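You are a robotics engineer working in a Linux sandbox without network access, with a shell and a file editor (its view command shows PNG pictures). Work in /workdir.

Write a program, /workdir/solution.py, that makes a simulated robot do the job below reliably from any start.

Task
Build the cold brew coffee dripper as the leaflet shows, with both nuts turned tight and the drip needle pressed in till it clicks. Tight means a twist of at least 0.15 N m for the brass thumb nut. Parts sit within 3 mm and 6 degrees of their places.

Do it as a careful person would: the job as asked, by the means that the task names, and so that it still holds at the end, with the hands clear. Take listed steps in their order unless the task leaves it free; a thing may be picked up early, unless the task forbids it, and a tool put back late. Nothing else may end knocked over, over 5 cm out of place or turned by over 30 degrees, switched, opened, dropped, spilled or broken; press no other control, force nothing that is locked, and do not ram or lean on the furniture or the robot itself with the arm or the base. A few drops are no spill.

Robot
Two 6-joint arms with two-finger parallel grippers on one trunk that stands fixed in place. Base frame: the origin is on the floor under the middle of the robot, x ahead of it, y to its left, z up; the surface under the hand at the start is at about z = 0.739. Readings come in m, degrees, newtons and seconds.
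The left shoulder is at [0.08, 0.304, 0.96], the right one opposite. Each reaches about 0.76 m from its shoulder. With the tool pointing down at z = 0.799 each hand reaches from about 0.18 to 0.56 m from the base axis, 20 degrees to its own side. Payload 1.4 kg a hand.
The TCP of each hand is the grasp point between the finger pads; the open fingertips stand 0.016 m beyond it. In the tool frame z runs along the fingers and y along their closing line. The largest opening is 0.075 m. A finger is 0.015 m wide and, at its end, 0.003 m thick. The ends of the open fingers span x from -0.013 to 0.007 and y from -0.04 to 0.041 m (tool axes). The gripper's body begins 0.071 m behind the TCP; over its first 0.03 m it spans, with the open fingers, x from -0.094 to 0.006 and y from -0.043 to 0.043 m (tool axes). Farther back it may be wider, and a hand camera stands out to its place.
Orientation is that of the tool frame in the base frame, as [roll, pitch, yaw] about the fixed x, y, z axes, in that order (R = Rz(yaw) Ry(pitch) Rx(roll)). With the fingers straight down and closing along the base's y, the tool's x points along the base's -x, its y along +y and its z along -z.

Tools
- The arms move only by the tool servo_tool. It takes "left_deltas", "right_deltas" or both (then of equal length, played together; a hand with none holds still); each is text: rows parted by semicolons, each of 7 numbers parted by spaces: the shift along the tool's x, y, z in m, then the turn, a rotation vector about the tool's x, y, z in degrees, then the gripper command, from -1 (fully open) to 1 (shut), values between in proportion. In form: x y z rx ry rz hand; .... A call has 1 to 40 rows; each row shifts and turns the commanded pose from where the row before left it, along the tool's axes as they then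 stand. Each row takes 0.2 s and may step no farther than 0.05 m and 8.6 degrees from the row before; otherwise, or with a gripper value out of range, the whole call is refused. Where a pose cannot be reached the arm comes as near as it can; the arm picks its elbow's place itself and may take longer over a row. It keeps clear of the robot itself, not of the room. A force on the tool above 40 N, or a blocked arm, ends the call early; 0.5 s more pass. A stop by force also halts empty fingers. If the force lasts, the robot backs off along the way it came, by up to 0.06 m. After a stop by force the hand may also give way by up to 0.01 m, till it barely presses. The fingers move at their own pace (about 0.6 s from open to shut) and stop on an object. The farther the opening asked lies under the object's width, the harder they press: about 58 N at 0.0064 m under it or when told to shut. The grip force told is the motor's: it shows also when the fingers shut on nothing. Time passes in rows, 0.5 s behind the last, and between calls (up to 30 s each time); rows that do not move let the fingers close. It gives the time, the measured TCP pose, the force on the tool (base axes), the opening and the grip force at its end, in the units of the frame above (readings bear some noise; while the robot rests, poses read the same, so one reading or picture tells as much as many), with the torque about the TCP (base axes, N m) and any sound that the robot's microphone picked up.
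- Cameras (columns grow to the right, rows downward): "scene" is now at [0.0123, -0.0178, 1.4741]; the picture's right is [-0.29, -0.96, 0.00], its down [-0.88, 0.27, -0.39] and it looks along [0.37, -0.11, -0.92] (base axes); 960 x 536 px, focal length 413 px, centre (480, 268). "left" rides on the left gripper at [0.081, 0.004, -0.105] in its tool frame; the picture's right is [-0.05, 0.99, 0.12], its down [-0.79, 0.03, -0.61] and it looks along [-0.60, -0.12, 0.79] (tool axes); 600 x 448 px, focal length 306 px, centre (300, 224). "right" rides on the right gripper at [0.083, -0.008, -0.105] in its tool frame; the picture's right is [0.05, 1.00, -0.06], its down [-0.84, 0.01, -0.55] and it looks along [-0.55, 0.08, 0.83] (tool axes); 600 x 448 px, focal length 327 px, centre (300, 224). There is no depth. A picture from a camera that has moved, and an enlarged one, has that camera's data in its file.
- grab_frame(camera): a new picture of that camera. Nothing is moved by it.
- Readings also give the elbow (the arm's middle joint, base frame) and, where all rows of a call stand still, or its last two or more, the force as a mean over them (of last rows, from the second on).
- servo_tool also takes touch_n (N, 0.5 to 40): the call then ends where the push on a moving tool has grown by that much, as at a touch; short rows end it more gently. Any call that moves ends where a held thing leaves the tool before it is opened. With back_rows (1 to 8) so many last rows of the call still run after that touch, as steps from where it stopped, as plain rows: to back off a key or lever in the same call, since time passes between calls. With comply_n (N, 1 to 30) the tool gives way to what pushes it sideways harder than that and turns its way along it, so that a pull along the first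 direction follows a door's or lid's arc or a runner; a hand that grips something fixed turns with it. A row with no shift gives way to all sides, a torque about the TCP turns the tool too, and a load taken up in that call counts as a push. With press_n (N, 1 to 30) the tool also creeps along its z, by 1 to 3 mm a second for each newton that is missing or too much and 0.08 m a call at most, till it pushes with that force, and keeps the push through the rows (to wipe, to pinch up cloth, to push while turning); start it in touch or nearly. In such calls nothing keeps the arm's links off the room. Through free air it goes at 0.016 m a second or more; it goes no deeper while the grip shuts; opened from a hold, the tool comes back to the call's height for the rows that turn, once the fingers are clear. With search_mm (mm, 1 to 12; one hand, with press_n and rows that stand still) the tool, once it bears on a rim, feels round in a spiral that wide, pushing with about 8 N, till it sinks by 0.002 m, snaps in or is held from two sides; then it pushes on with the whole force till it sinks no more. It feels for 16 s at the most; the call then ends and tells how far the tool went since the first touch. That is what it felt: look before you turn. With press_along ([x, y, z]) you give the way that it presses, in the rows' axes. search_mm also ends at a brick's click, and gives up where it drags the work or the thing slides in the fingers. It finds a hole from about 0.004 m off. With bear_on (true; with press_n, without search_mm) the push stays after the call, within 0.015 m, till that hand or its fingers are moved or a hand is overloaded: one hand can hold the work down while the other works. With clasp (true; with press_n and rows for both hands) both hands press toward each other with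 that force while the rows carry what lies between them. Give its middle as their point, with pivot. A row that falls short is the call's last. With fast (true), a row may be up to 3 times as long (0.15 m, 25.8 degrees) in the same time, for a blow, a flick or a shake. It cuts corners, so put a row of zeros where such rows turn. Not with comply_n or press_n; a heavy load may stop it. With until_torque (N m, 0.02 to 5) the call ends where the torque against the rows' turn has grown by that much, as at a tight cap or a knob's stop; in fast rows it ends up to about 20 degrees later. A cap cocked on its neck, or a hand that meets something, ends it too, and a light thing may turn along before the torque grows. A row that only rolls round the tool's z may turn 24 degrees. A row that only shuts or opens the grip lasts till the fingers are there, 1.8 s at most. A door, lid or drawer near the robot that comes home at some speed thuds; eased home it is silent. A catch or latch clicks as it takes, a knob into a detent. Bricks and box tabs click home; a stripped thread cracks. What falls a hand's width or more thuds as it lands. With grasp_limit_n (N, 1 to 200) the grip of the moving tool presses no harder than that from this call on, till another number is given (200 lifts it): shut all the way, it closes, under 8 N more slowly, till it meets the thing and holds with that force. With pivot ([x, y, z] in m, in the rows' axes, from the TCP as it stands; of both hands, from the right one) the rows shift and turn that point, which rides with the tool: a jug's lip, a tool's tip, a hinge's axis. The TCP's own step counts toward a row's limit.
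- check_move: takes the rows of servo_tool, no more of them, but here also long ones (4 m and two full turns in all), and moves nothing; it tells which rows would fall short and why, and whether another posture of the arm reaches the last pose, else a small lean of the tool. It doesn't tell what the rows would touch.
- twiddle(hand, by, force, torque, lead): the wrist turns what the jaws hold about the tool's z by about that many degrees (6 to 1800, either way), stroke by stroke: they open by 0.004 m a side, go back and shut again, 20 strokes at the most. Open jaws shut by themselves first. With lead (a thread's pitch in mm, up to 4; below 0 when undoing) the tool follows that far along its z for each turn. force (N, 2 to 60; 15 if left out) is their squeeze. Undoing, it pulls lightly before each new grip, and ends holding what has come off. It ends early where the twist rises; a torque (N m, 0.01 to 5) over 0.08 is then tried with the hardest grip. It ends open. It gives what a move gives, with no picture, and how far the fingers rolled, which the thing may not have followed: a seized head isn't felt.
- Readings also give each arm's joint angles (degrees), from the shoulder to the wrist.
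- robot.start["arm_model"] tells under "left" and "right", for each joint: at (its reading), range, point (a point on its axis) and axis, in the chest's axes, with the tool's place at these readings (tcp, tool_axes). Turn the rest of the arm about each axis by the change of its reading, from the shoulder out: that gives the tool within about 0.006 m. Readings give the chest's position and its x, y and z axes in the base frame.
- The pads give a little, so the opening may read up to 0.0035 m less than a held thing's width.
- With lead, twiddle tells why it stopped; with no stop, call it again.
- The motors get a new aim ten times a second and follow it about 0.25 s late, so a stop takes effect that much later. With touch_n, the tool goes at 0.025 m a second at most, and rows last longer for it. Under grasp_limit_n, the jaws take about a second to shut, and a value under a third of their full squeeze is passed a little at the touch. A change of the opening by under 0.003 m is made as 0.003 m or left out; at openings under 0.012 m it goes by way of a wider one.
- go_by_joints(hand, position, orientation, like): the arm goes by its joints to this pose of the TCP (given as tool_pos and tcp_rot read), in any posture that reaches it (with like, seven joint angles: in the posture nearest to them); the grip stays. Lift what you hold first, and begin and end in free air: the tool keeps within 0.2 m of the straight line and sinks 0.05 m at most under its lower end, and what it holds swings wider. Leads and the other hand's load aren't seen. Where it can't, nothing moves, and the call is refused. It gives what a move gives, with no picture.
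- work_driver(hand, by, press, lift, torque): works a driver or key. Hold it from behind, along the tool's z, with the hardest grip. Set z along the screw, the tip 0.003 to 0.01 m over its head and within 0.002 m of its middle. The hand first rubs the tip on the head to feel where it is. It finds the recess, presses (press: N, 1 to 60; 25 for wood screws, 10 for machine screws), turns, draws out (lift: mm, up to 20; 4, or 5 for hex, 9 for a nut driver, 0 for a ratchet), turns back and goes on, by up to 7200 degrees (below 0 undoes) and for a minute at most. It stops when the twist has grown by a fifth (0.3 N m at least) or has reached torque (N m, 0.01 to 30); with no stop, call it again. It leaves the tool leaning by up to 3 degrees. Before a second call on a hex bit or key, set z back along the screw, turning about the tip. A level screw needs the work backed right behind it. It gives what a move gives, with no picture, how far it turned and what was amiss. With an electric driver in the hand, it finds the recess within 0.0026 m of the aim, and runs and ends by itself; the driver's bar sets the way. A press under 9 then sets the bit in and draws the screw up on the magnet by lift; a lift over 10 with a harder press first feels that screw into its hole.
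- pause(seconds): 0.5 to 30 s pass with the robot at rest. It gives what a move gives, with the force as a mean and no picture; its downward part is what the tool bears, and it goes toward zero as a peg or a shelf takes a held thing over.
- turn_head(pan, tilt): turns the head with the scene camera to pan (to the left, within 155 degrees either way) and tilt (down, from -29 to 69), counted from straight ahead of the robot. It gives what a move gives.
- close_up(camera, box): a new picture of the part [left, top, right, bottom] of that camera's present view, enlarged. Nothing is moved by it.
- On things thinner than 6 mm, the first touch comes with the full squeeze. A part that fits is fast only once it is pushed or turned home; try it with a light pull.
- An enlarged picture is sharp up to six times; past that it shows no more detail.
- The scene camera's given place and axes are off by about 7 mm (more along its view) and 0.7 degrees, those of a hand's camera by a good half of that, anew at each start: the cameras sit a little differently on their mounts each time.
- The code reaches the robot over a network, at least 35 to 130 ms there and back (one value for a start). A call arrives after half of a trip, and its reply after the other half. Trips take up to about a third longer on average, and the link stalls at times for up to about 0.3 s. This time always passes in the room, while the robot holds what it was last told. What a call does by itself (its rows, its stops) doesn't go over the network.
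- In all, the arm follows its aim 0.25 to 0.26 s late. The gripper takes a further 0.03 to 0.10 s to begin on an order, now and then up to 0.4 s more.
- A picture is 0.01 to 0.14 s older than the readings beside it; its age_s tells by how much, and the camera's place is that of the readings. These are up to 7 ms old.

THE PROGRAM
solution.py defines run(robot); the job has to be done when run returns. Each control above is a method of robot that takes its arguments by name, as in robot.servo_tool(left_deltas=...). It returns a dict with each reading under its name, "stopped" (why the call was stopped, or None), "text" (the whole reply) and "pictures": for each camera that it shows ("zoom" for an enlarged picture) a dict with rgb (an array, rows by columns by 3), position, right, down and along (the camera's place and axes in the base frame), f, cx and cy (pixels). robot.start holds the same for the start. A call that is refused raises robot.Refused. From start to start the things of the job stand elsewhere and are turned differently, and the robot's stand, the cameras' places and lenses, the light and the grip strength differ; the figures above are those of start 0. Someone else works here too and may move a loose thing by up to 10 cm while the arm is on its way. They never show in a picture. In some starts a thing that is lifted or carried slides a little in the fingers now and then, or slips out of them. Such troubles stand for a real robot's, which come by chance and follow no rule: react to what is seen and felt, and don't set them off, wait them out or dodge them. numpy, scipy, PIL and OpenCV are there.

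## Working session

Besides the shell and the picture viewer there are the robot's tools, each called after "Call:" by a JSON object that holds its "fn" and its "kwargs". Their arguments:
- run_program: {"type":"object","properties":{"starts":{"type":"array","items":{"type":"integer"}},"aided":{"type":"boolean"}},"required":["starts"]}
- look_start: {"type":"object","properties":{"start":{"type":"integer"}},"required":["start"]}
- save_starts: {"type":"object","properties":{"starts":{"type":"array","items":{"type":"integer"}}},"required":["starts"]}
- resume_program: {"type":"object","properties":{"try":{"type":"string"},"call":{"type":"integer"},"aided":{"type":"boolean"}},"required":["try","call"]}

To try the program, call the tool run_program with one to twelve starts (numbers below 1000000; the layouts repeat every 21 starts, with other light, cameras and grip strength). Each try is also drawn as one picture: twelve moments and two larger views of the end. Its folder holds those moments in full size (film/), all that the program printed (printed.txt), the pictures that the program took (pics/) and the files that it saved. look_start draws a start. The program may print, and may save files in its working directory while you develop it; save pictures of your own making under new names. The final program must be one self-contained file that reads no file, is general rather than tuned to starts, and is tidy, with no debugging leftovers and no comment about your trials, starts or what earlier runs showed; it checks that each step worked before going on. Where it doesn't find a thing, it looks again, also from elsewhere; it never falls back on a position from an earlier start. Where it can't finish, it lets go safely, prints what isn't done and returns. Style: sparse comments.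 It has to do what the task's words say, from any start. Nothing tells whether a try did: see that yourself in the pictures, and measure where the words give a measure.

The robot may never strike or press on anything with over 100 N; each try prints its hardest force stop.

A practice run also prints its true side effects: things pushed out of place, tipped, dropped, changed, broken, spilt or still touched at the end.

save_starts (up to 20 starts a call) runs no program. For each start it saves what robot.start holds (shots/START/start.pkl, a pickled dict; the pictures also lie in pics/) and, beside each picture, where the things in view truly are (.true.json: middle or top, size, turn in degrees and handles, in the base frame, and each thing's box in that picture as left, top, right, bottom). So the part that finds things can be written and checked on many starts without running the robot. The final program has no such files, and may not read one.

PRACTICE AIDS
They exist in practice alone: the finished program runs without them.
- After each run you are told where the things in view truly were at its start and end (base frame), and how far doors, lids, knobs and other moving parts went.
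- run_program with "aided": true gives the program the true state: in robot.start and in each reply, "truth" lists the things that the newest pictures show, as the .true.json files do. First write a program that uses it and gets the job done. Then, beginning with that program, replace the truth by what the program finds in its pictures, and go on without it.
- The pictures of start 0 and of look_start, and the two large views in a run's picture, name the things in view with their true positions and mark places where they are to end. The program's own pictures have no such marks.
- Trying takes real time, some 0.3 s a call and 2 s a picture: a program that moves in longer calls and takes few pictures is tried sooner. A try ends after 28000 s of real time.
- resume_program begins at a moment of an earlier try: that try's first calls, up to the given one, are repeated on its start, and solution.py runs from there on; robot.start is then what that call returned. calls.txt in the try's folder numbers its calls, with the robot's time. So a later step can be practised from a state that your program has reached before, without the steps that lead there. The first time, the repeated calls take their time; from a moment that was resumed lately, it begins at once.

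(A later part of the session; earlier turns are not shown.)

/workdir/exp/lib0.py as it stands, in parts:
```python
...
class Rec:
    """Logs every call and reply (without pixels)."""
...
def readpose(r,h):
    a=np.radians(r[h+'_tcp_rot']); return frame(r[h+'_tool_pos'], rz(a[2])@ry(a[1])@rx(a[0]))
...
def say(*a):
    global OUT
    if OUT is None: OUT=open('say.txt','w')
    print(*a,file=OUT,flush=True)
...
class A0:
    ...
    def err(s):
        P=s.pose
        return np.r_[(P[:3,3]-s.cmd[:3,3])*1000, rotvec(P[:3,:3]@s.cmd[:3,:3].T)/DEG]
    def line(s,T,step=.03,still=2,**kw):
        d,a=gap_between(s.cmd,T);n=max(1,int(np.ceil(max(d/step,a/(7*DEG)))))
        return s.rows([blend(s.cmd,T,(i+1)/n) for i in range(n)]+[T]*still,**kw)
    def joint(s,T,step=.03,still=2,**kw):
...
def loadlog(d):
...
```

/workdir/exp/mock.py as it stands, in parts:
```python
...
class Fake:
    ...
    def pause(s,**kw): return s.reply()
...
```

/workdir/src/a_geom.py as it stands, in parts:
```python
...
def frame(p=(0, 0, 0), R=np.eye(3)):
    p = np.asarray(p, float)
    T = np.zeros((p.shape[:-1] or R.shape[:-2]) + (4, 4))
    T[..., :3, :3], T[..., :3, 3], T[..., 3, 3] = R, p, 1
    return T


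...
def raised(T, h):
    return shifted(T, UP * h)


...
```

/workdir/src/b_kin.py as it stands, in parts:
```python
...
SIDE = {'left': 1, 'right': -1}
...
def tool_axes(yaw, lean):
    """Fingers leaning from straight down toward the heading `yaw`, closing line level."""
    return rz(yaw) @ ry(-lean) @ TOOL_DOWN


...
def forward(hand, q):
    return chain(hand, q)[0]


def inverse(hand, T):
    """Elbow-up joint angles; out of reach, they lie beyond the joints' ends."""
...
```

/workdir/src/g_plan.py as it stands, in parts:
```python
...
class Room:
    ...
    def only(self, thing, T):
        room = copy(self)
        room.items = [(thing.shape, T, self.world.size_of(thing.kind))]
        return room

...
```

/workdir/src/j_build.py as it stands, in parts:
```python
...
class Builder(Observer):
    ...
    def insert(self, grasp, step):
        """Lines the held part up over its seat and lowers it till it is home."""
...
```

```bash
cd /workdir; grep -v " find " runs/014_start0/say.txt | cut -c1-150 | head -150
```

```text
13/22     sight#1 base,long,long,needle,short,cup,lid,short 0.81 0.81/1554 z2 34 d [-10.55 -4.77 1.45]
15/25     sight#2 base,long,long,shelf,needle,shelf,cup,short 0.82 0.83/1599 z2 81 d [4.57 -5.54 6.94]
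17/28     sight#3 base,shelf,long,long,shelf,needle,short,short 0.83 0.83/2170 z2 102 d [4.07 -12.36 -1.63]
20/36     sight#4 base,shelf,shelf,filter,short,short,funnel,nut 0.83 0.83/1764 z2 11 d [-7.87 -3.46 5.43]
22/38     sight#5 base,shelf,long,long,short,short,needle,funnel 0.75 0.72 0.76/2492 z2 21 d [0.01 1.1 0.93]
24/41     sight#6 base,shelf,shelf,long,long,needle,short,short 0.82 0.83/1743 z2 19 d [-2.67 0.51 1.83]
25/46 == checkpoint 0 s 0.9360 table 0.7329 real 45 [3.14 2.17 -1.17 1.52 -2.97 -1.29] [0.37 0.17 0.6 -2.64 0.65 2.82]
25/46 plan cup 1.35 left lean 16 spot False
28/50     sight#7 cup 0.77 0.74 0.78/357 0.80/169 z2 5 d [-4.63 0.61 0.68]
29/52    settle [-0.41 -0.18 -0.66] 0.242 [-0.07 0.36 -0.06 -0.69 -0.49 -0.26]
30/54  gap 55.1 56.2 [-1.5 -0.25 0.72]
34/61     sight#8 base 0.75 0.72 0.81/164 0.74/250 z2 18 d [3.79 -4.52 0.98]
34/61     sight#9 cup 0.77 0.74 0.79/336 0.80/171 z2 3 d [-0.13 0.7 -0.06]
36/63    settle [-2.28 2.53 0.14] 0.645 [0.04 0.43 -0.37 0.52 0.28 0.45]
37/64    settle [-0.88 0.97 -0.22] 0.315 [0.09 0.52 -0.47 -0.02 0.26 0.55]
38/65    settle [1.01 -1.64 -0.01] 0.272 [0.1 0.55 -0.53 -0.17 0.22 0.37]
39/66    settle [0.11 1.48 -1.9 ] 0.442 [0.12 0.32 -0.13 -0.2 0.17 0.18]
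40/67    settle [-0.31 0.9 -1.61] 0.307 [-0.02 0.1 -0.1 -0.28 0.24 0.05]
43/68     sight#10 base 0.76 0.73 0.78/114 0.78/235 z2 9 d [0.48 -1.03 1.12]
43/68     sight#11 cup 0.79 0.76 0.80/334 0.82/167 z2 6 d [0.11 -0.15 0.15]
43/68   lined up 12.5 [-1.1 1.64 9.82] 0.443
43/68    settle [-1.03 1.53 -2.51] 0.443 [-0.09 -0.04 -0.16 -0.27 0.31 -0.06]
44/70    settle [-1.28 0.3 -1.14] 0.199 [-0.08 -0.17 -0.21 -0.26 0.3 -0.18]
45/71    settle [0.31 -0.63 0.41] 0.0977 [0.01 -0.24 -0.29 -0.27 0.28 -0.25]
46/72    settle [0.62 0.2 -0.06] 0.0887 [0.06 -0.35 -0.01 -0.44 0.19 -0.29]
47/73    settle [0.62 0.2 -0.06] 0.0887 [-0. -0.38 0.04 -0.44 0.18 -0.3 ]
50/74     sight#12 base 0.77 0.74 0.79/124 0.79/238 z2 5 d [-0.39 -0.21 0.23]
50/74     sight#13 cup 0.78 0.75 0.80/334 0.79/166 z2 3 d [0. -0.06 0.07]
50/74   lined up 12.5 [0.13 0.33 12.07] 0.062
51/76   lowered 5.5 [1.38 -1.21 8.9 ] [0.4, -0.3, 1.4]
52/79   wiggled 5.5 [0.47 -1.12 7.97]
53/82   wiggled 5.5 [1.46 -1.95 7.93]
55/84    settle [1.46 -1.8 1.36] 0.704 [-0.07 -0.42 0.09 -0.44 0.18 -0.31]
56/85    settle [0.97 -2.49 2.45] 0.734 [-0.07 -0.15 -0.21 0.17 0.21 -0.16]
57/86    settle [0.38 -0.29 1.28] 0.195 [0.04 0.15 -0.33 0.58 0.13 -0.04]
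58/87    settle [0.56 0.01 0.88] 0.197 [0.03 0.24 -0.25 0.49 0.17 0.12]
59/88    settle [0.27 0.31 -0.29] 0.117 [-0.02 0.34 -0.25 0.49 0.22 0.3 ]
62/89     sight#14 base 0.77 0.73 0.80/124 0.78/241 z2 6 d [-0.06 0.92 -0.85]
62/89     sight#15 cup 0.48 0.76 0.79/336 0.85/165 z2 2 d [1.05 -1.49 0.19]
62/89   lined up 12.5 [1.6 -2.59 13.42] 4.15
62/89    settle [1.5 -2.42 0.86] 4.15 [-0.06 0.24 -0.12 0.38 0.24 0.4 ]
63/90    settle [-0.19 -1.78 0.65] 0.612 [-0.1 0.11 0.09 0.23 0.26 0.49]
64/92    settle [-0.5 -0.03 0.48] 0.384 [-0.03 0.43 -0.43 0.82 0.41 0.62]
65/92    settle [-3.05 3.17 -2.43] 0.756 [-0.09 0.25 0.01 0.33 0.61 0.52]
66/94    settle [-0.69 1.06 -0.31] 0.403 [-0.02 0.24 -0.45 0.16 0.56 0.38]
69/95     sight#16 base 0.77 0.74 0.83/124 0.78/246 z2 2 d [-0.21 -0.76 0.44]
69/95     sight#17 cup 0.77 0.75 0.77/338 0.82/181 z2 7 d [0.06 -0.17 0.18]
69/95   lined up 12.5 [1.57 -0.54 13.88] 0.265
69/95    settle [1.47 -0.51 1.29] 0.265 [-0.02 0.13 -0.28 -0.19 0.5 0.22]
70/96    settle [-1.44 2.56 -2.29] 0.649 [-0.03 0.03 0.22 -0.46 0.42 0.08]
71/97    settle [-0.11 0.52 -1.96] 0.198 [-0.01 -0.13 0.08 -0.68 0.26 -0.06]
72/98    settle [0.22 -0.38 -1.29] 0.136 [-0.01 -0.27 -0.06 -0.49 0.17 -0.18]
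73/99    settle [1.09 -1.23 1.17] 0.412 [0.02 -0.35 -0.18 -0.2 0.09 -0.24]
76/100     sight#18 base 0.78 0.75 0.81/130 0.79/243 z2 7 d [0.16 -0.45 0.82]
76/100     sight#19 cup 0.78 0.75 0.78/337 0.83/178 z2 2 d [0.02 -0.01 0.03]
76/100   lined up 12.5 [0.79 0.54 12.4 ] 0.0894
77/102   lowered 5.5 [1.28 -0.12 9.91] [-0.4, 0.0, 2.4]
78/106   wiggled 5.5 [1.16 -0.03 8.64]
79/108   wiggled 5.5 [1.24 -1.14 7.98]
81/110    settle [0.65 -1.29 0.83] 0.292 [0.04 -0.2 -0.23 0.05 0.01 -0.29]
82/112    settle [-0.64 0.49 -0.79] 0.196 [0.05 -0.29 0.09 -0.05 0.08 -0.1 ]
83/113    settle [-0.64 0.49 -0.79] 0.196 [0.06 -0.32 -0.01 -0.03 0.12 -0.01]
84/114    settle [0.35 0.69 0.39] 0.0823 [0.08 -0.35 -0.11 -0. 0.17 0.09]
85/115    settle [-0.33 0.36 0.39] 0.142 [0.03 -0.29 -0.15 -0.05 0.12 0.16]
88/116     sight#20 base 0.78 0.75 0.82/126 0.79/240 z2 1 d [-0.05 -0.1 0.08]
88/116     sight#21 cup 0.65 0.76 0.79/337 0.82/172 z2 1 d [0.55 -0.62 0.05]
88/116   lined up 12.5 [0.27 -0.15 12.89] 1.71
88/116    settle [0.25 -0.14 0.36] 1.71 [0.06 -0.19 -0.24 -0.08 0.08 0.24]
89/117    settle [3.12 -3.37 3.63] 1.05 [0.1 -0.1 -0.33 -0.1 0.04 0.32]
90/118    settle [1.32 -0.69 0.78] 0.268 [0.06 0.23 -0.28 0.37 0.02 0.46]
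91/119    settle [0.48 -0.38 0.41] 0.176 [-0.04 0.25 -0.17 0.45 0.11 0.56]
92/120    settle [-0.97 0.51 -0.43] 0.172 [-0.08 0.31 -0.2 0.56 0.2 0.61]
95/121     sight#22 base 0.77 0.74 0.80/120 0.78/245 z2 4 d [-0.76 0.18 -0.88]
95/121     sight#23 cup 0.78 0.76 0.79/338 0.81/182 z2 4 d [-0.11 0.08 -0.16]
95/121   lined up 12.5 [0.49 -0.68 13.87] 0.219
95/121    settle [0.46 -0.63 1.28] 0.219 [-0.07 0.35 -0.35 0.55 0.27 0.6 ]
96/123    settle [-1.64 1.7 -0.82] 0.358 [-0.02 0.36 -0.28 0.52 0.27 0.64]
97/124    settle [0.86 -1.24 0.6 ] 0.413 [0.05 0.48 -0.66 0.5 0.19 0.67]
98/125    settle [1.48 -0.77 0.71] 0.496 [0.06 0.33 -0.27 0.39 0.11 0.35]
99/126    settle [-2.62 2.54 -2.74] 0.691 [-0.05 0.2 0.11 0.27 0.11 0.06]
102/127     sight#24 base 0.78 0.76 0.82/116 0.80/235 z2 4 d [0.46 -0.19 0.58]
102/127     sight#25 cup 0.77 0.75 0.78/338 0.80/184 z2 9 d [-0.07 -0.13 0.09]
102/127   lined up 12.5 [-1.02 1.28 11.15] 0.438
103/129   lowered 5.5 [-0.61 0.95 5.99] [-2.0, 3.1, 2.2]
104/130   lowered 0 [-0.81 0.01 0.64] [-0.8, 0.5, 3.1]
106/130     sight#26 base 0.78 0.75 0.77/109 0.82/223 z2 2 d [-0.17 0.29 -0.45]
106/130     sight#27 cup 0.76 0.74 0.77/301 0.80/151 z2 11 d [0.1 0.08 0.08]
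106/130   home [-0.41 -0.18 1.29]
110/133     sight#28 base 0.83 0.84/373 0.84/293 z2 5 d [0.46 -0.59 0.73]
110/133     sight#29 cup 0.82 0.84/319 0.85/164 z2 46 d [-0.7 0.88 -2.23]
110/133   seated [-0.74 0.8 -1.86] 0.112
110/133 == checkpoint 1 s 0.9375 table 0.7364 real 158 [3.03 2.32 -2.42 2.5 -2.89 -1.22] [0.28 0.22 -0.27 -1.75 0.64 2.99]
110/133 plan beaker 0.186 right lean 16 spot False
114/144     sight#30 beaker 0.74 0.70 0.51/698 0.62/594 z2 2 d [-1.02 -0.12 0.15]
115/147    settle [-0.66 0.03 0.13] 0.133 [-0. 0.13 -0.05 -0.6 -0.52 -0.26]
116/148  gap 47.4 48.8 [-1.4 -0.62 0.64]
120/153     sight#31 cup,base 0.76 0.74 0.74/637 0.81/476 z2 58 d [-0.54 2.63 -1.47]
120/153     sight#32 beaker 0.78 0.75 0.55/659 0.66/352 z2 2 d [-0.76 -0.3 0.33]
122/156    settle [0.55 -1.26 -0.78] 0.533 [-0.07 0.48 -0.23 -0.43 0.24 0.61]
123/157    settle [-0.11 -0.11 -1.77] 0.178 [-0.15 0.23 -0.04 -0.61 0.66 0.65]
124/158    settle [0.39 -0.25 -1.35] 0.118 [-0.18 -0.02 -0.06 -0.45 0.75 0.74]
125/159    settle [-0.51 1.05 -0.46] 0.477 [-0.17 -0.2 -0.1 -0.27 0.83 0.77]
126/160    settle [-0.52 0.79 0.28] 0.505 [-0.09 -0.28 -0.08 -0.22 0.42 0.58]
129/161     sight#33 cup,base 0.78 0.76 0.79/596 0.80/481 z2 7 d [0.56 0.38 0.5 ]
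129/161     sight#34 beaker 0.77 0.74 0.54/658 0.65/350 z2 2 d [-0.05 -0.06 -0.04]
129/161   lined up 31.5 [-0.76 1.4 31.38] 0.538
129/161    settle [-0.71 1.31 -0.11] 0.538 [0.01 -0.11 -0.28 -0.04 0.01 0.36]
130/163    settle [0.07 0.64 -0. ] 0.365 [0.01 0.01 -0.32 0.12 -0.3 0.16]
131/164    settle [0.07 0.64 -0. ] 0.365 [-0.05 0.02 -0.34 0.21 -0.38 -0.08]
132/165    settle [1.02 0.95 1.21] 0.134 [-0.1 0.02 -0.36 0.31 -0.45 -0.31]
133/166    settle [1.13 0.04 1.01] 0.206 [-0.16 -0.03 -0.03 0.11 -0.36 -0.21]
136/167     sight#35 cup,base 0.81 0.80/583 0.83/467 z2 5 d [-0.1 -0.42 -0.3 ]
136/167     sight#36 beaker 0.79 0.76 0.55/659 0.68/350 z2 1 d [-0.01 -0.03 -0.01]
136/167   lined up 31.5 [-0.57 -0.06 31.76] 0.119
137/169   lowered 24.5 [-3.97 -2.99 23.67] [0.9, 1.0, 4.8]
138/171   lowered 0 [5.15 4.68 2.14] [-0.1, 0.5, 6.1]
139/174   wiggled 0 [6.42 5.2 1.89]
140/177   wiggled 0 [7.52 6.51 1.18]
142/180    settle [-2. -0.49 -1.66] 0.429 [-0.12 -0.03 0.17 -0.03 -0.27 -0.12]
143/181    settle [-0. 0.18 -0.31] 0.336 [-0.12 -0.18 0.05 -0.08 -0.41 -0.02]
145/181     sight#37 cup,base 0.50 0.47 0.44 0.48/585 0.52/466 z2 2 d [0.25 0.28 0.32]
145/181     sight#38 beaker 0.45 0.69 0.65 0.52/657 0.59/387 z2 6 d [-6.55 -5.85 1.03]
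145/181   lined up 31.5 [-6.97 -6.29 32.09] 8.65
145/181    settle [-6.53 -5.9 0.56] 8.65 [-0.12 -0.18 0.05 -0.08 -0.41 -0.02]
146/183    settle [-2.85 -3.24 -1.5 ] 1.03 [-0.04 -0.29 0.15 -0.13 -0.51 0.17]
147/184    settle [-0.12 -0.81 0.29] 0.4 [-0.05 -0.5 0.28 -0.89 -0.17 0.29]
148/185    settle [0.19 -1.11 0.19] 0.401 [-0.17 -0.35 0.14 -0.88 0.2 0.51]
149/186    settle [-0.17 -0.52 0.09] 0.081 [-0.22 -0.21 0.02 -0.86 0.55 0.66]
152/187     sight#39 cup,base 0.55 0.52 0.49 0.51/577 0.61/439 z2 3 d [0.34 0.75 0.64]
152/187     sight#40 beaker 0.73 0.70 0.54/657 0.61/182 z2 6 d [-0.21 -0.06 0.09]
152/187   lined up 31.5 [-0.68 -1.46 31.05] 0.299
152/187    settle [-0.64 -1.37 -0.42] 0.299 [-0.18 -0.09 -0.13 -0.79 0.54 0.58]
153/189    settle [1.04 0.27 0.81] 0.251 [-0.12 0.03 -0.28 -0.71 0.43 0.46]
154/190    settle [1.04 0.07 0.91] 0.251 [-0.12 0.05 -0.15 -0.74 0.48 0.3 ]
155/191    settle [0.93 0.35 0.44] 0.381 [-0.11 0.1 -0.04 -0.78 0.51 0.11]
156/192    settle [0.9 -0.2 -0.5] 0.118 [-0.13 0.17 -0.09 -0.6 0.54 -0.12]
159/193     sight#41 cup,base 0.55 0.52 0.49 0.50/567 0.61/439 z2 3 d [-0.11 0.3 0.12]
159/193     sight#42 beaker 0.74 0.71 0.54/659 0.61/185 z2 8 d [0.02 0.05 0.1 ]
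159/193   lined up 31.5 [0.92 0.2 31.12] 0.261
160/195   lowered 24.5 [0.02 0.86 23.46] [-1.0, 0.1, 1.9]
161/198   lowered 0 [-0.08 0.99 -0.18] [0.8, 0.1, 3.0]
163/198     sight#43 cup,base 0.78 0.75 0.77/505 0.82/337 z2 9 d [-0.71 0.14 -0.26]
163/198     sight#44 beaker 0.78 0.76 0.59/498 0.61/79 z2 2 d [-0.04 -0.07 0.07]
163/198   home [0.58 0.75 0.07]
167/201     sight#45 cup 0.76 0.73 0.74/315 0.82/192 z2 5 d [-0.18 0.86 0.57]
167/201     sight#46 beaker 0.72 0.71 0.53/560 0.59/207 z2 26 d [-0.57 0.28 -1.58]
167/201   seated [-0.53 0.3 -1.23] 0.342
167/201 == checkpoint 2 s 0.9381 table 0.7365 real 258 [3.01 2.33 -2.46 2.56 -2.89 -1.22] [0.14 0.2 -0.42 -1.68 0.58 3.17]
167/201 plan funnel 3.33 right lean 31 spot False
170/206     sight#47 funnel 0.68 0.65 0.55/340 0.85/305 z2 5 d [-1.37 -2.17 0.05]
```

```bash
cd /workdir && cat > exp/jl.py <<'EOF'
import sys; sys.path[:0]=['/workdir/exp']
from lib0 import *
def seq(d):
    L=loadlog(d);cmd={h:readpose(L[0][3],h) for h in SIDE};out=[]
    for n,name,kw,r in L:
        if name!='servo_tool': continue
        for h in SIDE:
            if h+'_deltas' in kw:
                rows=[np.array(x.split(),float) for x in kw[h+'_deltas'].split(';')];Q=[]
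                for v in rows: cmd[h]=cmd[h]@frame(v[:3],rot(v[3:6]*DEG));Q.append(inverse(h,cmd[h]))
                out.append((n,h,np.array(Q),inverse(h,readpose(r,h)),r))
                if r['stopped']: cmd[h]=readpose(r,h)
    return out
if __name__=='__main__':
    S=seq(sys.argv[1]);rg=[int(a) for a in sys.argv[2:]];f=lambda v:' '.join('%5.2f'%x for x in v/DEG)
    for a,b in zip(S,S[1:]):
        if any(x<=b[0]<=y for x,y in zip(rg[::2],rg[1::2])): print(b[0],'%2d'%len(b[2]),'dc',f(b[2][-1]-a[2][-1]),'| dq',f(b[3]-a[3]),'| c-q',f(b[2][-1]-b[3]))
EOF
python exp/jl.py runs/014_start0 35 51 63 73 122 141 160 161; grep -v " find " runs/014_start0/say.txt | tail -n +150 | head -8 | cut -c1-150
```

```text
35  2 dc  0.15  0.80 -1.41  0.08 -0.03  0.69 | dq  0.11  0.70 -1.18  0.10 -0.03  0.46 | c-q  0.08  0.54 -0.59  0.51  0.28  0.69
36  2 dc -0.00  0.56  0.58 -1.12  0.00 -0.00 | dq -0.02  0.55  0.47 -0.51  0.03  0.12 | c-q  0.10  0.55 -0.47 -0.10  0.26  0.57
37  2 dc  0.05  0.10 -0.09 -0.53 -0.02  0.09 | dq  0.05  0.09 -0.03 -0.44  0.03  0.33 | c-q  0.10  0.55 -0.53 -0.19  0.22  0.33
38  2 dc  0.01  0.02 -0.06 -0.15 -0.04 -0.19 | dq -0.01  0.29 -0.54 -0.15  0.02  0.00 | c-q  0.12  0.28 -0.05 -0.19  0.16  0.14
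39  2 dc  0.02 -0.23  0.40 -0.02 -0.05 -0.19 | dq  0.19 -0.02  0.43  0.08 -0.14 -0.08 | c-q -0.05  0.07 -0.09 -0.29  0.25  0.03
40  2 dc -0.14 -0.21  0.03 -0.08  0.07 -0.13 | dq -0.08 -0.09  0.10 -0.12 -0.00 -0.02 | c-q -0.11 -0.06 -0.16 -0.25  0.33 -0.08
41  2 dc -0.07 -0.14 -0.05  0.02  0.07 -0.11 | dq -0.10 -0.01  0.00  0.01  0.10  0.00 | c-q -0.08 -0.18 -0.21 -0.25  0.30 -0.20
44  2 dc -0.01 -0.21 -0.12 -0.03 -0.05 -0.15 | dq -0.11 -0.15 -0.04 -0.02 -0.02 -0.09 | c-q  0.02 -0.25 -0.29 -0.27  0.28 -0.26
45  2 dc  0.09 -0.07 -0.08 -0.01 -0.02 -0.07 | dq  0.04  0.04 -0.42  0.18  0.09 -0.04 | c-q  0.07 -0.36  0.05 -0.46  0.17 -0.29
46  2 dc  0.05 -0.11  0.28 -0.16 -0.10 -0.04 | dq  0.13 -0.08  0.27 -0.19 -0.11 -0.03 | c-q -0.02 -0.39  0.06 -0.43  0.19 -0.30
47  2 dc -0.06 -0.04  0.05  0.00 -0.00 -0.01 | dq  0.00  0.00  0.00  0.00  0.00  0.00 | c-q -0.08 -0.42  0.11 -0.43  0.18 -0.31
48  2 dc -0.06 -0.04  0.05  0.00 -0.00 -0.01 | dq -0.09 -0.01  0.05  0.06 -0.01 -0.01 | c-q -0.06 -0.45  0.11 -0.49  0.19 -0.31
51  4 dc -0.03  0.73  0.66 -1.35 -0.03  0.01 | dq  0.01  0.14  0.54 -1.17  0.01 -0.01 | c-q -0.10  0.14  0.24 -0.66  0.15 -0.29
63  2 dc -0.11  4.27 -8.09  8.00  0.38  0.17 | dq -0.19  3.87 -7.44  7.28  0.21  0.02 | c-q -0.02  0.49 -0.51  0.93  0.44  0.65
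64  2 dc  0.07  0.32 -0.50  0.65  0.16  0.11 | dq  0.14  0.60 -1.12  1.33 -0.05  0.26 | c-q -0.09  0.22  0.10  0.25  0.64  0.50
65  2 dc -0.05 -0.18  0.45 -0.48  0.20 -0.11 | dq -0.14 -0.21  1.08 -0.35  0.30  0.04 | c-q -0.01  0.25 -0.52  0.13  0.55  0.36
66  2 dc  0.07 -0.01 -0.46 -0.17 -0.05 -0.14 | dq  0.07  0.14 -0.75  0.21  0.02  0.02 | c-q -0.02  0.11 -0.24 -0.25  0.48  0.19
67  2 dc  0.00 -0.12  0.17 -0.35 -0.06 -0.16 | dq  0.02 -0.02 -0.39 -0.09  0.01 -0.03 | c-q -0.03  0.01  0.32 -0.50  0.41  0.05
70  2 dc -0.07 -0.24  0.71 -0.50 -0.10 -0.14 | dq -0.10 -0.08  0.97 -0.29  0.08  0.00 | c-q -0.01 -0.16  0.06 -0.71  0.23 -0.09
71  2 dc  0.02 -0.16 -0.14 -0.21 -0.17 -0.14 | dq  0.02 -0.03 -0.01 -0.47 -0.09 -0.02 | c-q -0.01 -0.29 -0.07 -0.45  0.16 -0.20
72  2 dc  0.00 -0.14 -0.14  0.19 -0.09 -0.12 | dq -0.03 -0.07 -0.02 -0.12 -0.01 -0.07 | c-q  0.03 -0.36 -0.19 -0.14  0.08 -0.25
73  2 dc  0.03 -0.08 -0.12  0.29 -0.08 -0.06 | dq  0.02 -0.26 -0.09  0.04  0.00 -0.02 | c-q  0.04 -0.18 -0.22  0.10  0.00 -0.29
122  3 dc -0.00  1.14  1.47 -2.60 -0.01  0.00 | dq -0.01  1.28  1.11 -2.29  0.03  0.11 | c-q -0.16  0.19 -0.01 -0.64  0.74  0.66
123  2 dc -0.08 -0.25  0.19 -0.17  0.41  0.04 | dq -0.05  0.00  0.26 -0.38  0.38 -0.05 | c-q -0.19 -0.06 -0.07 -0.42  0.76  0.75
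124  2 dc -0.04 -0.25 -0.03  0.15  0.08  0.09 | dq -0.06 -0.08  0.02 -0.04  0.01  0.06 | c-q -0.17 -0.23 -0.11 -0.23  0.84  0.77
125  2 dc  0.02 -0.18 -0.04  0.18  0.08  0.03 | dq -0.07 -0.11 -0.07  0.16  0.57  0.27 | c-q -0.08 -0.30 -0.08 -0.21  0.35  0.54
126  2 dc  0.08 -0.09  0.02  0.05 -0.41 -0.19 | dq -0.03 -0.31  0.26 -0.15 -0.00  0.03 | c-q  0.03 -0.08 -0.32 -0.00 -0.06  0.32
127  2 dc  0.10  0.17 -0.20  0.18 -0.41 -0.22 | dq  0.12  0.07 -0.19  0.03 -0.11 -0.02 | c-q  0.01  0.03 -0.33  0.15 -0.36  0.12
130  2 dc -0.03  0.04 -0.11  0.14 -0.34 -0.27 | dq  0.03  0.05 -0.10  0.06 -0.31 -0.03 | c-q -0.06  0.02 -0.34  0.23 -0.39 -0.12
131  2 dc -0.05  0.01 -0.02  0.09 -0.08 -0.23 | dq  0.00  0.00  0.00  0.00  0.00  0.00 | c-q -0.11  0.02 -0.36  0.32 -0.47 -0.35
132  2 dc -0.05  0.01 -0.02  0.09 -0.08 -0.23 | dq  0.01  0.07 -0.41  0.34 -0.20 -0.40 | c-q -0.17 -0.04  0.02  0.07 -0.34 -0.19
133  2 dc -0.07 -0.05  0.33 -0.20  0.09  0.11 | dq -0.13 -0.07  0.14 -0.08  0.01  0.03 | c-q -0.11 -0.02  0.20 -0.05 -0.26 -0.11
134  2 dc  0.05  0.01  0.20 -0.13  0.08  0.08 | dq  0.07  0.03  0.16  0.11  0.02  0.02 | c-q -0.14 -0.05  0.25 -0.29 -0.20 -0.05
137  4 dc -0.03  0.89  0.97 -1.77 -0.06 -0.02 | dq -0.09  0.56  1.11 -1.07  0.03 -0.02 | c-q -0.07  0.28  0.11 -0.98 -0.29 -0.05
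138  9 dc -0.00  2.65  2.33 -4.97 -0.01  0.00 | dq  0.11  2.46  2.12 -6.58 -0.07 -0.18 | c-q -0.19  0.46  0.31  0.63 -0.23  0.13
139 11 dc -0.01  0.01  0.01  0.00 -0.02  0.02 | dq -0.04 -0.02  0.14 -0.42 -0.01  0.04 | c-q -0.16  0.48  0.18  1.06 -0.25  0.10
140 11 dc -0.00  0.00  0.00 -0.00 -0.00  0.00 | dq  0.00  0.18 -0.05 -0.34  0.09 -0.00 | c-q -0.17  0.31  0.23  1.39 -0.34  0.10
141  7 dc -0.00 -3.75 -3.57  7.31 -0.00  0.00 | dq -0.03 -3.16 -3.03  8.19  0.05  0.10 | c-q -0.13 -0.28 -0.32  0.51 -0.39  0.00
160  4 dc  0.03  1.04  0.94 -1.94  0.03 -0.09 | dq  0.16  0.90  0.77 -1.56 -0.06 -0.15 | c-q -0.11  0.15  0.01 -0.56  0.44 -0.39
161  9 dc -0.00  3.12  2.30 -5.40 -0.01  0.01 | dq  0.01  2.89  2.42 -5.41 -0.05 -0.10 | c-q -0.12  0.38 -0.11 -0.55  0.48 -0.28
170/206     sight#47 funnel 0.68 0.65 0.55/340 0.85/305 z2 5 d [-1.37 -2.17 0.05]
171/208    settle [-1.9 -0.95 0.44] 0.832 [-0.12 0.12 0.19 0.23 -0.45 -0.2 ]
172/209    settle [-2.99 -1.86 -5.98] 0.619 [-0.1 -0.2 1.17 -1.12 -0.46 -0.01]
173/210    settle [-0.61 -0.21 -2.86] 0.203 [-0.06 -0.3 0.36 -0.73 -0.51 0.11]
174/211    settle [0.44 0.93 -1.39] 0.288 [-0.04 -0.41 0.05 -0.38 -0.54 0.26]
175/212    settle [3.31 1.57 2.31] 0.7 [-0.08 -0.49 -0.14 0.08 -0.55 0.42]
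177/215  gap 51.2 52.5 [-1.58 -0.24 -1.35]
179/219 STOP stopped in row 6 (right hand): the held thing left the tool; the commanded pose is now the measured one
```

```bash
cd /workdir && cp solution.py exp/main.py && cat > solution.py <<'EOF'
import sys; sys.path.insert(0,'/workdir/exp')
from lib0 import *
def run(robot):
    robot=Rec(robot);h='left';a=A0(robot,h)
    T=frame((.36,.55,.90),tool_axes(.7,20*DEG));a.joint(T);q0=inverse(h,T)
    f=lambda v:' '.join('%5.2f'%x for x in v)
    def go(*qs):
        a.rows([forward(h,q) for q in qs]);return (inverse(h,a.pose)-q0)/DEG
    for j in (1,2,3,4):
        out=[];e=np.eye(6)[j]*DEG
        cs=list(np.arange(1,13)*.15)+list(1.8-np.arange(1,17)*.15)
        for c in cs: out.append(go(q0+c*e)[j])
        say('J',j+1,'c',f(cs));say('J',j+1,'q',f(out));go(q0)
    for j in (2,3):
        e=np.eye(6)[j]*DEG
        for c in (3,0,1,0):
            out=[go(q0+c*e)[j]]
            for _ in range(4): robot.pause(seconds=.5);out.append((inverse(h,a.pose)-q0)[j]/DEG)
            say('step',j+1,c,f(out))
    for step in (.01,.003,.001):
        for _ in range(3):
            a.line(raised(T,.012),still=0);a.line(T,step=step,still=0);say('approach',step,f(a.err()),'|',f((inverse(h,a.pose)-q0)/DEG))
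    fr=np.array([.15,.4,.4,.55,.5,.45])*DEG;rng=np.random.default_rng(0)
    for amps in ((2,-1.6,1.3,-1.1,.9,-.7,0),(1.5,-1.4,1.3,-1.2,1.1,-1,.9,-.8,.7,-.6,.5,0),(1.3,-1.3,1.3,-1.3,0)):
        for _ in range(4):
            go(q0+rng.normal(0,1,6)*DEG);d=go(*[q0+fr*k for k in amps]);say('dither',len(amps),f(a.err()),'|',f(d))
EOF
```

```text
(no output)
```

Call:
{"fn": "run_program", "kwargs": {"starts": [0], "aided": true}}

```text
start 0: the program ran to its end; ended at 202 s after 199 calls; force stops 0; side effects: none; picture: runs/015_start0/film.png
truly, at the start (base frame, m): dripper base middle [0.34, -0.094, 0.751], turned 158.0 degrees; long post middle [0.594, 0.16, 0.817], turned 37.0 degrees; short post middle [0.621, 0.126, 0.799], turned -153.0 degrees; long post middle [0.568, 0.194, 0.817], turned 132.0 degrees; short post middle [0.647, 0.091, 0.799], turned -153.0 degrees; dripper shelf middle [0.404, -0.267, 0.759], turned 22.0 degrees; dripper shelf middle [0.417, -0.369, 0.759], turned 7.0 degrees; cork cup middle [0.363, 0.232, 0.754], turned 92.0 degrees; coffee beaker middle [0.513, -0.195, 0.778], turned -154.0 degrees; beaker funnel middle [0.596, -0.047, 0.749], turned 152.0 degrees; amber grounds glass middle [0.333, 0.144, 0.768], turned -126.0 degrees; steel filter middle [0.245, -0.319, 0.762], turned -57.0 degrees; shower dish middle [0.278, -0.606, 0.747], turned -30.0 degrees; blue water flask middle [0.511, -0.013, 0.775], turned -23.0 degrees; flask lid middle [0.289, 0.312, 0.746], turned 169.0 degrees; brass thumb nut middle [0.389, -0.533, 0.746], turned 91.0 degrees
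truly, at the end (base frame, m): dripper base middle [0.34, -0.094, 0.751], turned 158.0 degrees; long post middle [0.594, 0.16, 0.817], turned 37.0 degrees; short post middle [0.621, 0.126, 0.799], turned -153.0 degrees; long post middle [0.568, 0.194, 0.817], turned 132.0 degrees; short post middle [0.647, 0.091, 0.799], turned -153.0 degrees; dripper shelf middle [0.404, -0.267, 0.759], turned 22.0 degrees; dripper shelf middle [0.417, -0.369, 0.759], turned 7.0 degrees; cork cup middle [0.363, 0.232, 0.754], turned 92.0 degrees; coffee beaker middle [0.513, -0.195, 0.778], turned -154.0 degrees; beaker funnel middle [0.596, -0.047, 0.749], turned 152.0 degrees; amber grounds glass middle [0.333, 0.144, 0.768], turned -126.0 degrees; steel filter middle [0.245, -0.319, 0.762], turned -57.0 degrees; shower dish middle [0.278, -0.606, 0.747], turned -30.0 degrees; blue water flask middle [0.511, -0.013, 0.775], turned -23.0 degrees; flask lid middle [0.289, 0.312, 0.746], turned 169.0 degrees; brass thumb nut middle [0.389, -0.533, 0.746], turned 91.0 degrees
```

```bash
cd /workdir && cat runs/015_start0/say.txt
```

```text
J 2 c  0.15  0.30  0.45  0.60  0.75  0.90  1.05  1.20  1.35  1.50  1.65  1.80  1.65  1.50  1.35  1.20  1.05  0.90  0.75  0.60  0.45  0.30  0.15  0.00 -0.15 -0.30 -0.45 -0.60
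J 2 q -0.06  0.05  0.21  0.28  0.30  0.87  0.91  0.87  0.88  1.39  1.40  1.70  1.74  1.70  1.72  1.57  1.62  1.48  1.05  1.08  0.91  0.83  0.75  0.17  0.16  0.20  0.05 -0.09
J 3 c  0.15  0.30  0.45  0.60  0.75  0.90  1.05  1.20  1.35  1.50  1.65  1.80  1.65  1.50  1.35  1.20  1.05  0.90  0.75  0.60  0.45  0.30  0.15  0.00 -0.15 -0.30 -0.45 -0.60
J 3 q -0.22  0.07  0.54  0.92  1.01  0.96  0.99  1.31  1.66  1.66  1.68  1.86  1.69  1.59  1.17  0.91  0.90  0.80  0.85  0.53  0.28  0.26  0.23 -0.02 -0.15 -0.39 -0.44 -0.62
J 4 c  0.15  0.30  0.45  0.60  0.75  0.90  1.05  1.20  1.35  1.50  1.65  1.80  1.65  1.50  1.35  1.20  1.05  0.90  0.75  0.60  0.45  0.30  0.15  0.00 -0.15 -0.30 -0.45 -0.60
J 4 q  0.15  0.31  0.29  0.56  0.53  0.61  0.52  0.49  0.71  0.70  1.16  1.17  1.17  1.15  1.11  1.28  1.28  1.25  1.18  1.13  1.14  1.06  1.04  0.91  0.70  0.71  0.38  0.40
J 5 c  0.15  0.30  0.45  0.60  0.75  0.90  1.05  1.20  1.35  1.50  1.65  1.80  1.65  1.50  1.35  1.20  1.05  0.90  0.75  0.60  0.45  0.30  0.15  0.00 -0.15 -0.30 -0.45 -0.60
J 5 q  0.13  0.21  0.21  0.22  0.25  0.42  0.73  0.75  0.73  1.12  1.23  1.23  1.23  1.23  1.23  1.12  1.11  1.13  1.03  1.03  1.04  1.04  0.43  0.44  0.43  0.42 -0.18 -0.28
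step 3 3  3.19  3.28  3.28  3.28  3.28
step 3 0 -0.34 -0.34 -0.34 -0.34 -0.34
step 3 1  0.91  1.00  1.00  1.00  1.00
step 3 0  0.28  0.17  0.17  0.17  0.17
step 4 3  1.88  2.28  2.28  2.28  2.28
step 4 0  0.72  0.43  0.43  0.43  0.43
step 4 1  0.73  0.83  0.83  0.83  0.83
step 4 0  0.75  0.75  0.75  0.75  0.75
approach 0.01 -1.80 -1.40  1.30 -0.39  0.32 -0.14 |  0.06 -0.13 -0.21  0.84 -0.16 -0.16
approach 0.01 -1.80 -1.60  1.70 -0.33  0.25 -0.14 |  0.04 -0.27 -0.10  0.77 -0.15 -0.14
approach 0.01 -2.40 -1.60  1.40 -0.33  0.25 -0.14 |  0.10 -0.35  0.07  0.67 -0.17 -0.19
approach 0.003 -1.60 -1.20  1.90 -0.27  0.17 -0.14 |  0.07 -0.28 -0.12  0.70 -0.16 -0.16
approach 0.003 -1.40 -0.90  1.70 -0.27  0.17 -0.14 |  0.08 -0.19 -0.19  0.68 -0.16 -0.18
approach 0.003 -1.50 -1.10  0.90 -0.27  0.17 -0.14 |  0.07 -0.19 -0.00  0.49 -0.16 -0.16
approach 0.001 -1.30 -1.20  1.40 -0.20  0.09 -0.14 |  0.04 -0.28  0.02  0.46 -0.15 -0.13
approach 0.001 -0.70 -0.80  0.80 -0.20  0.09 -0.24 |  0.03 -0.10 -0.09  0.39 -0.18 -0.22
approach 0.001 -0.60 -0.70  0.40 -0.20  0.09 -0.14 |  0.03 -0.05 -0.06  0.31 -0.15 -0.12
dither 7 -0.70 -1.70 -3.30 -0.40  0.18 -0.07 | -0.04  0.19  0.45 -0.25 -0.19  0.03
dither 7  1.10  0.70 -0.70  0.13 -0.15 -0.01 | -0.03  0.14  0.00 -0.35  0.01  0.02
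dither 7  1.80  1.30 -1.10  0.06 -0.08  0.09 | -0.03  0.45 -0.33 -0.22  0.04  0.11
dither 7  0.40 -1.30 -1.60 -0.40  0.18  0.03 | -0.11  0.32 -0.12  0.20 -0.14  0.19
dither 12  0.40 -0.40 -2.50 -0.20  0.09  0.06 | -0.04  0.33  0.11 -0.24 -0.05  0.13
dither 12  1.40  0.80 -1.00 -0.07 -0.06  0.06 | -0.00  0.39 -0.30 -0.10 -0.07  0.09
dither 12  1.00 -1.10 -2.10 -0.42 -0.09  0.16 | -0.06  0.30  0.05 -0.16 -0.28  0.33
dither 12  1.90  1.00 -1.20  0.14 -0.02  0.33 | -0.12  0.43 -0.28 -0.24  0.24  0.39
dither 5  1.40  0.40 -2.60  0.06 -0.08  0.29 | -0.10  0.35  0.15 -0.60  0.14  0.37
dither 5  0.10 -0.40 -3.00 -0.34  0.11 -0.07 |  0.03  0.39  0.12 -0.22 -0.22 -0.04
dither 5  1.80  0.90 -0.50  0.13 -0.15 -0.11 | -0.07  0.27 -0.22 -0.25 -0.01 -0.04
dither 5  0.80  1.00 -2.10 -0.01 -0.14  0.26 |  0.07  0.30  0.10 -0.50 -0.02  0.21
```

```bash
cd /workdir
cat > solution.py <<'EOF'
import sys; sys.path.insert(0,'/workdir/exp')
from lib0 import *
def run(robot):
  robot=Rec(robot)
  for h,T in (('left',frame((.36,.55,.90),tool_axes(.7,20*DEG))),('right',frame((.45,-.65,.93),tool_axes(-.7,40*DEG)))):
    a=A0(robot,h);a.joint(T);q0=inverse(h,T)
    f=lambda v:' '.join('%5.2f'%x for x in v)
    def go(*qs):
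        a.rows([forward(h,q) for q in qs]);return (inverse(h,a.pose)-q0)/DEG
    for j in (3,4):
        e=np.eye(6)[j]*DEG;J=(forward(h,q0+e)-forward(h,q0))[:3,3];pos=lambda:(a.pose-T)[:3,3]@J/(J@J)
        go(q0+2*e,q0+2*e,q0,q0,q0);hi=pos();go(q0-2*e,q0-2*e,q0,q0,q0);lo=pos();b=(hi+lo)/2;say(h,j+1,'band %.2f %.2f'%(lo,hi))
        out=[];As=[.7,.7,.9,.9,1.1,1.1,1.4,-.7,-.7,-.9,-.9,-1.1,-1.1,-1.4,1,-1,1,-1]
        for A in As:
            p=pos();c=q0+(p-b)*e;go(c+A*e,c,c);out.append(pos()-p)
        say(' pulse',f(As));say(' moved',f(out));out=[]
        for c in (0,.1,.2,.3,.15,0,-.1,-.2):
            go(q0+(c+1.6)*e,q0+(c+1.6)*e,q0+c*e,q0+c*e,q0+c*e);out.append(pos()-c)
        say(' again',f(out));go(q0)
    e=np.eye(6)[1]*DEG;d0=go(q0,q0,q0)
    for c in (.7,1.4,0,1,-.3): say(' J2 only',c,f(go(q0+c*e,q0+c*e)-d0))
EOF
python - <<'EOF'
import sys; sys.path[:0]=['/workdir/exp']
from lib0 import *
L=loadlog('/workdir/runs/014_start0')
T=[r['truth'] for n,_,_,r in L if r.get('truth')][-2]
for t in T:
    if any(k in t['name'] for k in('base','cup','coffee')): print(t)
EOF
```

```text
{'name': 'dripper base', 'centre': [0.34, -0.094, 0.751], 'size': [0.187, 0.116, 0.024], 'yaw': 158.0, 'tilt': 0, 'foot_top_z': [0.739, 0.763]}
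{'name': 'cork cup', 'centre': [0.34, -0.094, 0.765], 'size': [0.056, 0.056, 0.03], 'yaw': 69.0, 'tilt': 0, 'foot_top_z': [0.75, 0.78]}
{'name': 'coffee beaker', 'centre': [0.34, -0.093, 0.793], 'size': [0.049, 0.049, 0.079], 'yaw': -135.0, 'tilt': 0, 'foot_top_z': [0.754, 0.833]}
```

Call:
{"fn": "run_program", "kwargs": {"starts": [0], "aided": true}}

```text
start 0: the program ran to its end; ended at 175 s after 130 calls; force stops 0; side effects: none; picture: runs/016_start0/film.png
truly, at the start (base frame, m): dripper base middle [0.34, -0.094, 0.751], turned 158.0 degrees; long post middle [0.594, 0.16, 0.817], turned 37.0 degrees; short post middle [0.621, 0.126, 0.799], turned -153.0 degrees; long post middle [0.568, 0.194, 0.817], turned 132.0 degrees; short post middle [0.647, 0.091, 0.799], turned -153.0 degrees; dripper shelf middle [0.404, -0.267, 0.759], turned 22.0 degrees; dripper shelf middle [0.417, -0.369, 0.759], turned 7.0 degrees; cork cup middle [0.363, 0.232, 0.754], turned 92.0 degrees; coffee beaker middle [0.513, -0.195, 0.778], turned -154.0 degrees; beaker funnel middle [0.596, -0.047, 0.749], turned 152.0 degrees; amber grounds glass middle [0.333, 0.144, 0.768], turned -126.0 degrees; steel filter middle [0.245, -0.319, 0.762], turned -57.0 degrees; shower dish middle [0.278, -0.606, 0.747], turned -30.0 degrees; blue water flask middle [0.511, -0.013, 0.775], turned -23.0 degrees; flask lid middle [0.289, 0.312, 0.746], turned 169.0 degrees; brass thumb nut middle [0.389, -0.533, 0.746], turned 91.0 degrees
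truly, at the end (base frame, m): dripper base middle [0.34, -0.094, 0.751], turned 158.0 degrees; long post middle [0.594, 0.16, 0.817], turned 37.0 degrees; short post middle [0.621, 0.126, 0.799], turned -153.0 degrees; long post middle [0.568, 0.194, 0.817], turned 132.0 degrees; short post middle [0.647, 0.091, 0.799], turned -153.0 degrees; dripper shelf middle [0.404, -0.267, 0.759], turned 22.0 degrees; dripper shelf middle [0.417, -0.369, 0.759], turned 7.0 degrees; cork cup middle [0.363, 0.232, 0.754], turned 92.0 degrees; coffee beaker middle [0.513, -0.195, 0.778], turned -154.0 degrees; beaker funnel middle [0.596, -0.047, 0.749], turned 152.0 degrees; amber grounds glass middle [0.333, 0.144, 0.768], turned -126.0 degrees; steel filter middle [0.245, -0.319, 0.762], turned -57.0 degrees; shower dish middle [0.278, -0.606, 0.747], turned -30.0 degrees; blue water flask middle [0.511, -0.013, 0.775], turned -23.0 degrees; flask lid middle [0.289, 0.312, 0.746], turned 169.0 degrees; brass thumb nut middle [0.389, -0.533, 0.746], turned 91.0 degrees
```

```bash
cd /workdir && cat runs/016_start0/say.txt; grep -v " find \|settle" runs/014_start2/say.txt | cut -c1-130 | head -32; ls runs/014_start2 | head -20
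```

```text
left 4 band -0.10 0.55
 pulse  0.70  0.70  0.90  0.90  1.10  1.10  1.40 -0.70 -0.70 -0.90 -0.90 -1.10 -1.10 -1.40  1.00 -1.00  1.00 -1.00
 moved -0.39  0.23  0.10 -0.29  0.06  0.11  0.18 -0.17 -0.16  0.02 -0.13 -0.06 -0.16 -0.32  0.00 -0.12  0.11 -0.06
 again  0.54  0.65  0.58  0.63  0.66  0.76  0.57  0.60
left 5 band -0.33 0.65
 pulse  0.70  0.70  0.90  0.90  1.10  1.10  1.40 -0.70 -0.70 -0.90 -0.90 -1.10 -1.10 -1.40  1.00 -1.00  1.00 -1.00
 moved -0.30  0.28 -0.21  0.20 -0.00  0.18  0.25  0.02  0.12 -0.34  0.11 -0.17 -0.26 -0.06 -0.07 -0.09 -0.07  0.08
 again  0.42  0.63  0.63  0.64  0.56  0.58  0.63  0.57
 J2 only 0.7 -0.05  0.51 -0.14  0.03  0.12  0.05
 J2 only 1.4  0.06  1.25 -0.03 -0.12 -0.02 -0.05
 J2 only 0  0.00  0.23 -0.09  0.06 -0.00 -0.00
 J2 only 1  0.05  0.74  0.15  0.01 -0.02 -0.05
 J2 only -0.3  0.00 -0.04 -0.17  0.01 -0.00 -0.00
right 4 band -0.65 0.82
 pulse  0.70  0.70  0.90  0.90  1.10  1.10  1.40 -0.70 -0.70 -0.90 -0.90 -1.10 -1.10 -1.40  1.00 -1.00  1.00 -1.00
 moved -0.26  0.45 -0.16  0.27 -0.05  0.38  0.20 -0.30  0.09  0.22 -0.44  0.21 -0.23 -0.04 -0.42  0.14 -0.34  0.17
 again  0.73  0.54  0.61  1.12  0.96  0.68  0.78  1.11
right 5 band -0.48 0.23
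 pulse  0.70  0.70  0.90  0.90  1.10  1.10  1.40 -0.70 -0.70 -0.90 -0.90 -1.10 -1.10 -1.40  1.00 -1.00  1.00 -1.00
 moved -0.34  0.01  0.01 -0.18 -0.01  0.04  0.30  0.08 -0.22  0.29 -0.16  0.03  0.08 -0.39  0.07  0.08  0.15 -0.13
 again  0.52  0.65  0.48  0.38  0.48  0.37  0.39  0.50
 J2 only 0.7  0.07  0.40 -0.05  0.05  0.00  0.03
 J2 only 1.4  0.12  0.96  0.21 -0.07 -0.11 -0.07
 J2 only 0  0.07  0.25 -0.06 -0.09 -0.05 -0.05
 J2 only 1  0.10  0.68 -0.02 -0.06 -0.02  0.01
 J2 only -0.3  0.05  0.11  0.02 -0.03 -0.03 -0.03
13/22     sight#1 base,long,long,needle,short,filter,dish 0.82 0.83/1462 z2 35 d [9.89 1.5 -12.49]
15/26     sight#2 base,long,long,shelf,shelf,needle,short,dish 0.85 0.85/2168 z2 45 d [1.16 1.45 0.1 ]
17/29     sight#3 base,shelf,shelf,long,long,needle,short,dish 0.86 0.86/1660 z2 66 d [-0.84 6.08 6.29]
20/37     sight#4 shelf,shelf,cup,funnel,dish,nut 0.80 0.77 0.80/1636 z2 20 d [1.86 -3.72 -5.21]
22/40     sight#5 shelf,base,long,long,cup,short,needle,dish 0.81 0.82/2367 z2 65 d [-0.59 3.62 4.9 ]
24/43     sight#6 base,shelf,shelf,long,long,short,short,needle 0.82 0.83/1406 z2 82 d [-3.9 10.53 -1.43]
25/47 == checkpoint 0 s 1.0165 table 0.7447 real 49 [-0.1 -1.52 1.21 -0.1 -1.29 -3.43] [0.05 2.79 -2.11 4.01 -0.24 2.9 ]
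25/47 plan cup 1.19 right lean 16 spot False
28/52     sight#7 cup 0.70 0.67 0.65/355 0.79/299 z2 9 d [-0.66 -2.42 -6.17]
32/58  gap 60.5 61 [1.69 -0.66 2.06]
36/65     sight#8 base 0.56 0.53 0.50 0.13/130 0.73/379 z2 5 d [-0.24 -1.22 -0.79]
36/65     sight#9 cup 0.60 0.58 0.55 0.80/344 0.21/156 z2 9 d [1.54 2.23 1.83]
45/72     sight#10 base 0.54 0.51 0.48 0.11/108 0.69/350 z2 3 d [-0.13 -0.12 -0.3 ]
45/72     sight#11 cup 0.53 0.59 0.56 0.81/345 0.26/167 z2 2 d [-0.64 -0.77 1.07]
45/72   lined up 12.5 [0.05 -0.29 13.78] 1.61
52/78     sight#12 base 0.56 0.53 0.49 0.09/103 0.71/356 z2 2 d [-0.2 0.16 -0.1 ]
52/78     sight#13 cup 0.51 0.59 0.56 0.81/348 0.26/169 z2 4 d [1.07 0.56 -0.19]
52/78   lined up 12.5 [1.78 0.26 12.76] 1.58
59/84     sight#14 base 0.56 0.53 0.50 0.10/101 0.71/361 z2 5 d [-0.71 0.3 -0.23]
59/84     sight#15 cup 0.50 0.58 0.55 0.82/346 0.24/174 z2 1 d [0.47 0.42 0.3 ]
59/84   lined up 12.5 [1.77 0. 12.91] 1.62
60/86   lowered 5.5 [0.59 -0.76 10.23] [-1.4, -3.0, 15.9]
61/89   wiggled 5.5 [0.4 -0.55 10.33]
62/93   wiggled 5.5 [0.39 -0.84 9.98]
71/100     sight#16 base 0.56 0.53 0.50 0.13/109 0.71/364 z2 1 d [-0.23 -0.11 -0.27]
71/100     sight#17 cup 0.48 0.58 0.55 0.81/345 0.27/182 z2 6 d [-0.32 0.69 1.35]
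71/100   lined up 12.5 [-0.5 0.94 13.81] 1.88
78/105     sight#18 base 0.56 0.53 0.51 0.10/107 0.71/364 z2 2 d [0.08 0.42 0.28]
78/105     sight#19 cup 0.54 0.59 0.56 0.82/343 0.26/181 z2 5 d [1. 0.27 0.09]
78/105   lined up 12.5 [1.98 0.79 12.73] 1.44
85/111     sight#20 base 0.64 0.62 0.58 0.17/57 0.74/340 z2 4 d [0.9 0.4 0.4]
85/111     sight#21 cup 0.49 0.59 0.57 0.81/347 0.31/188 z2 1 d [0.43 0.75 0.17]
calls.txt
film
film.png
log.pkl
ov
ov_001.jpg
ov_002.jpg
ov_003.jpg
ov_004.jpg
ov_005.jpg
ov_006.jpg
ov_007.jpg
ov_008.jpg
ov_009.jpg
ov_010.jpg
ov_011.jpg
ov_012.jpg
ov_013.jpg
ov_014.jpg
ov_015.jpg
```

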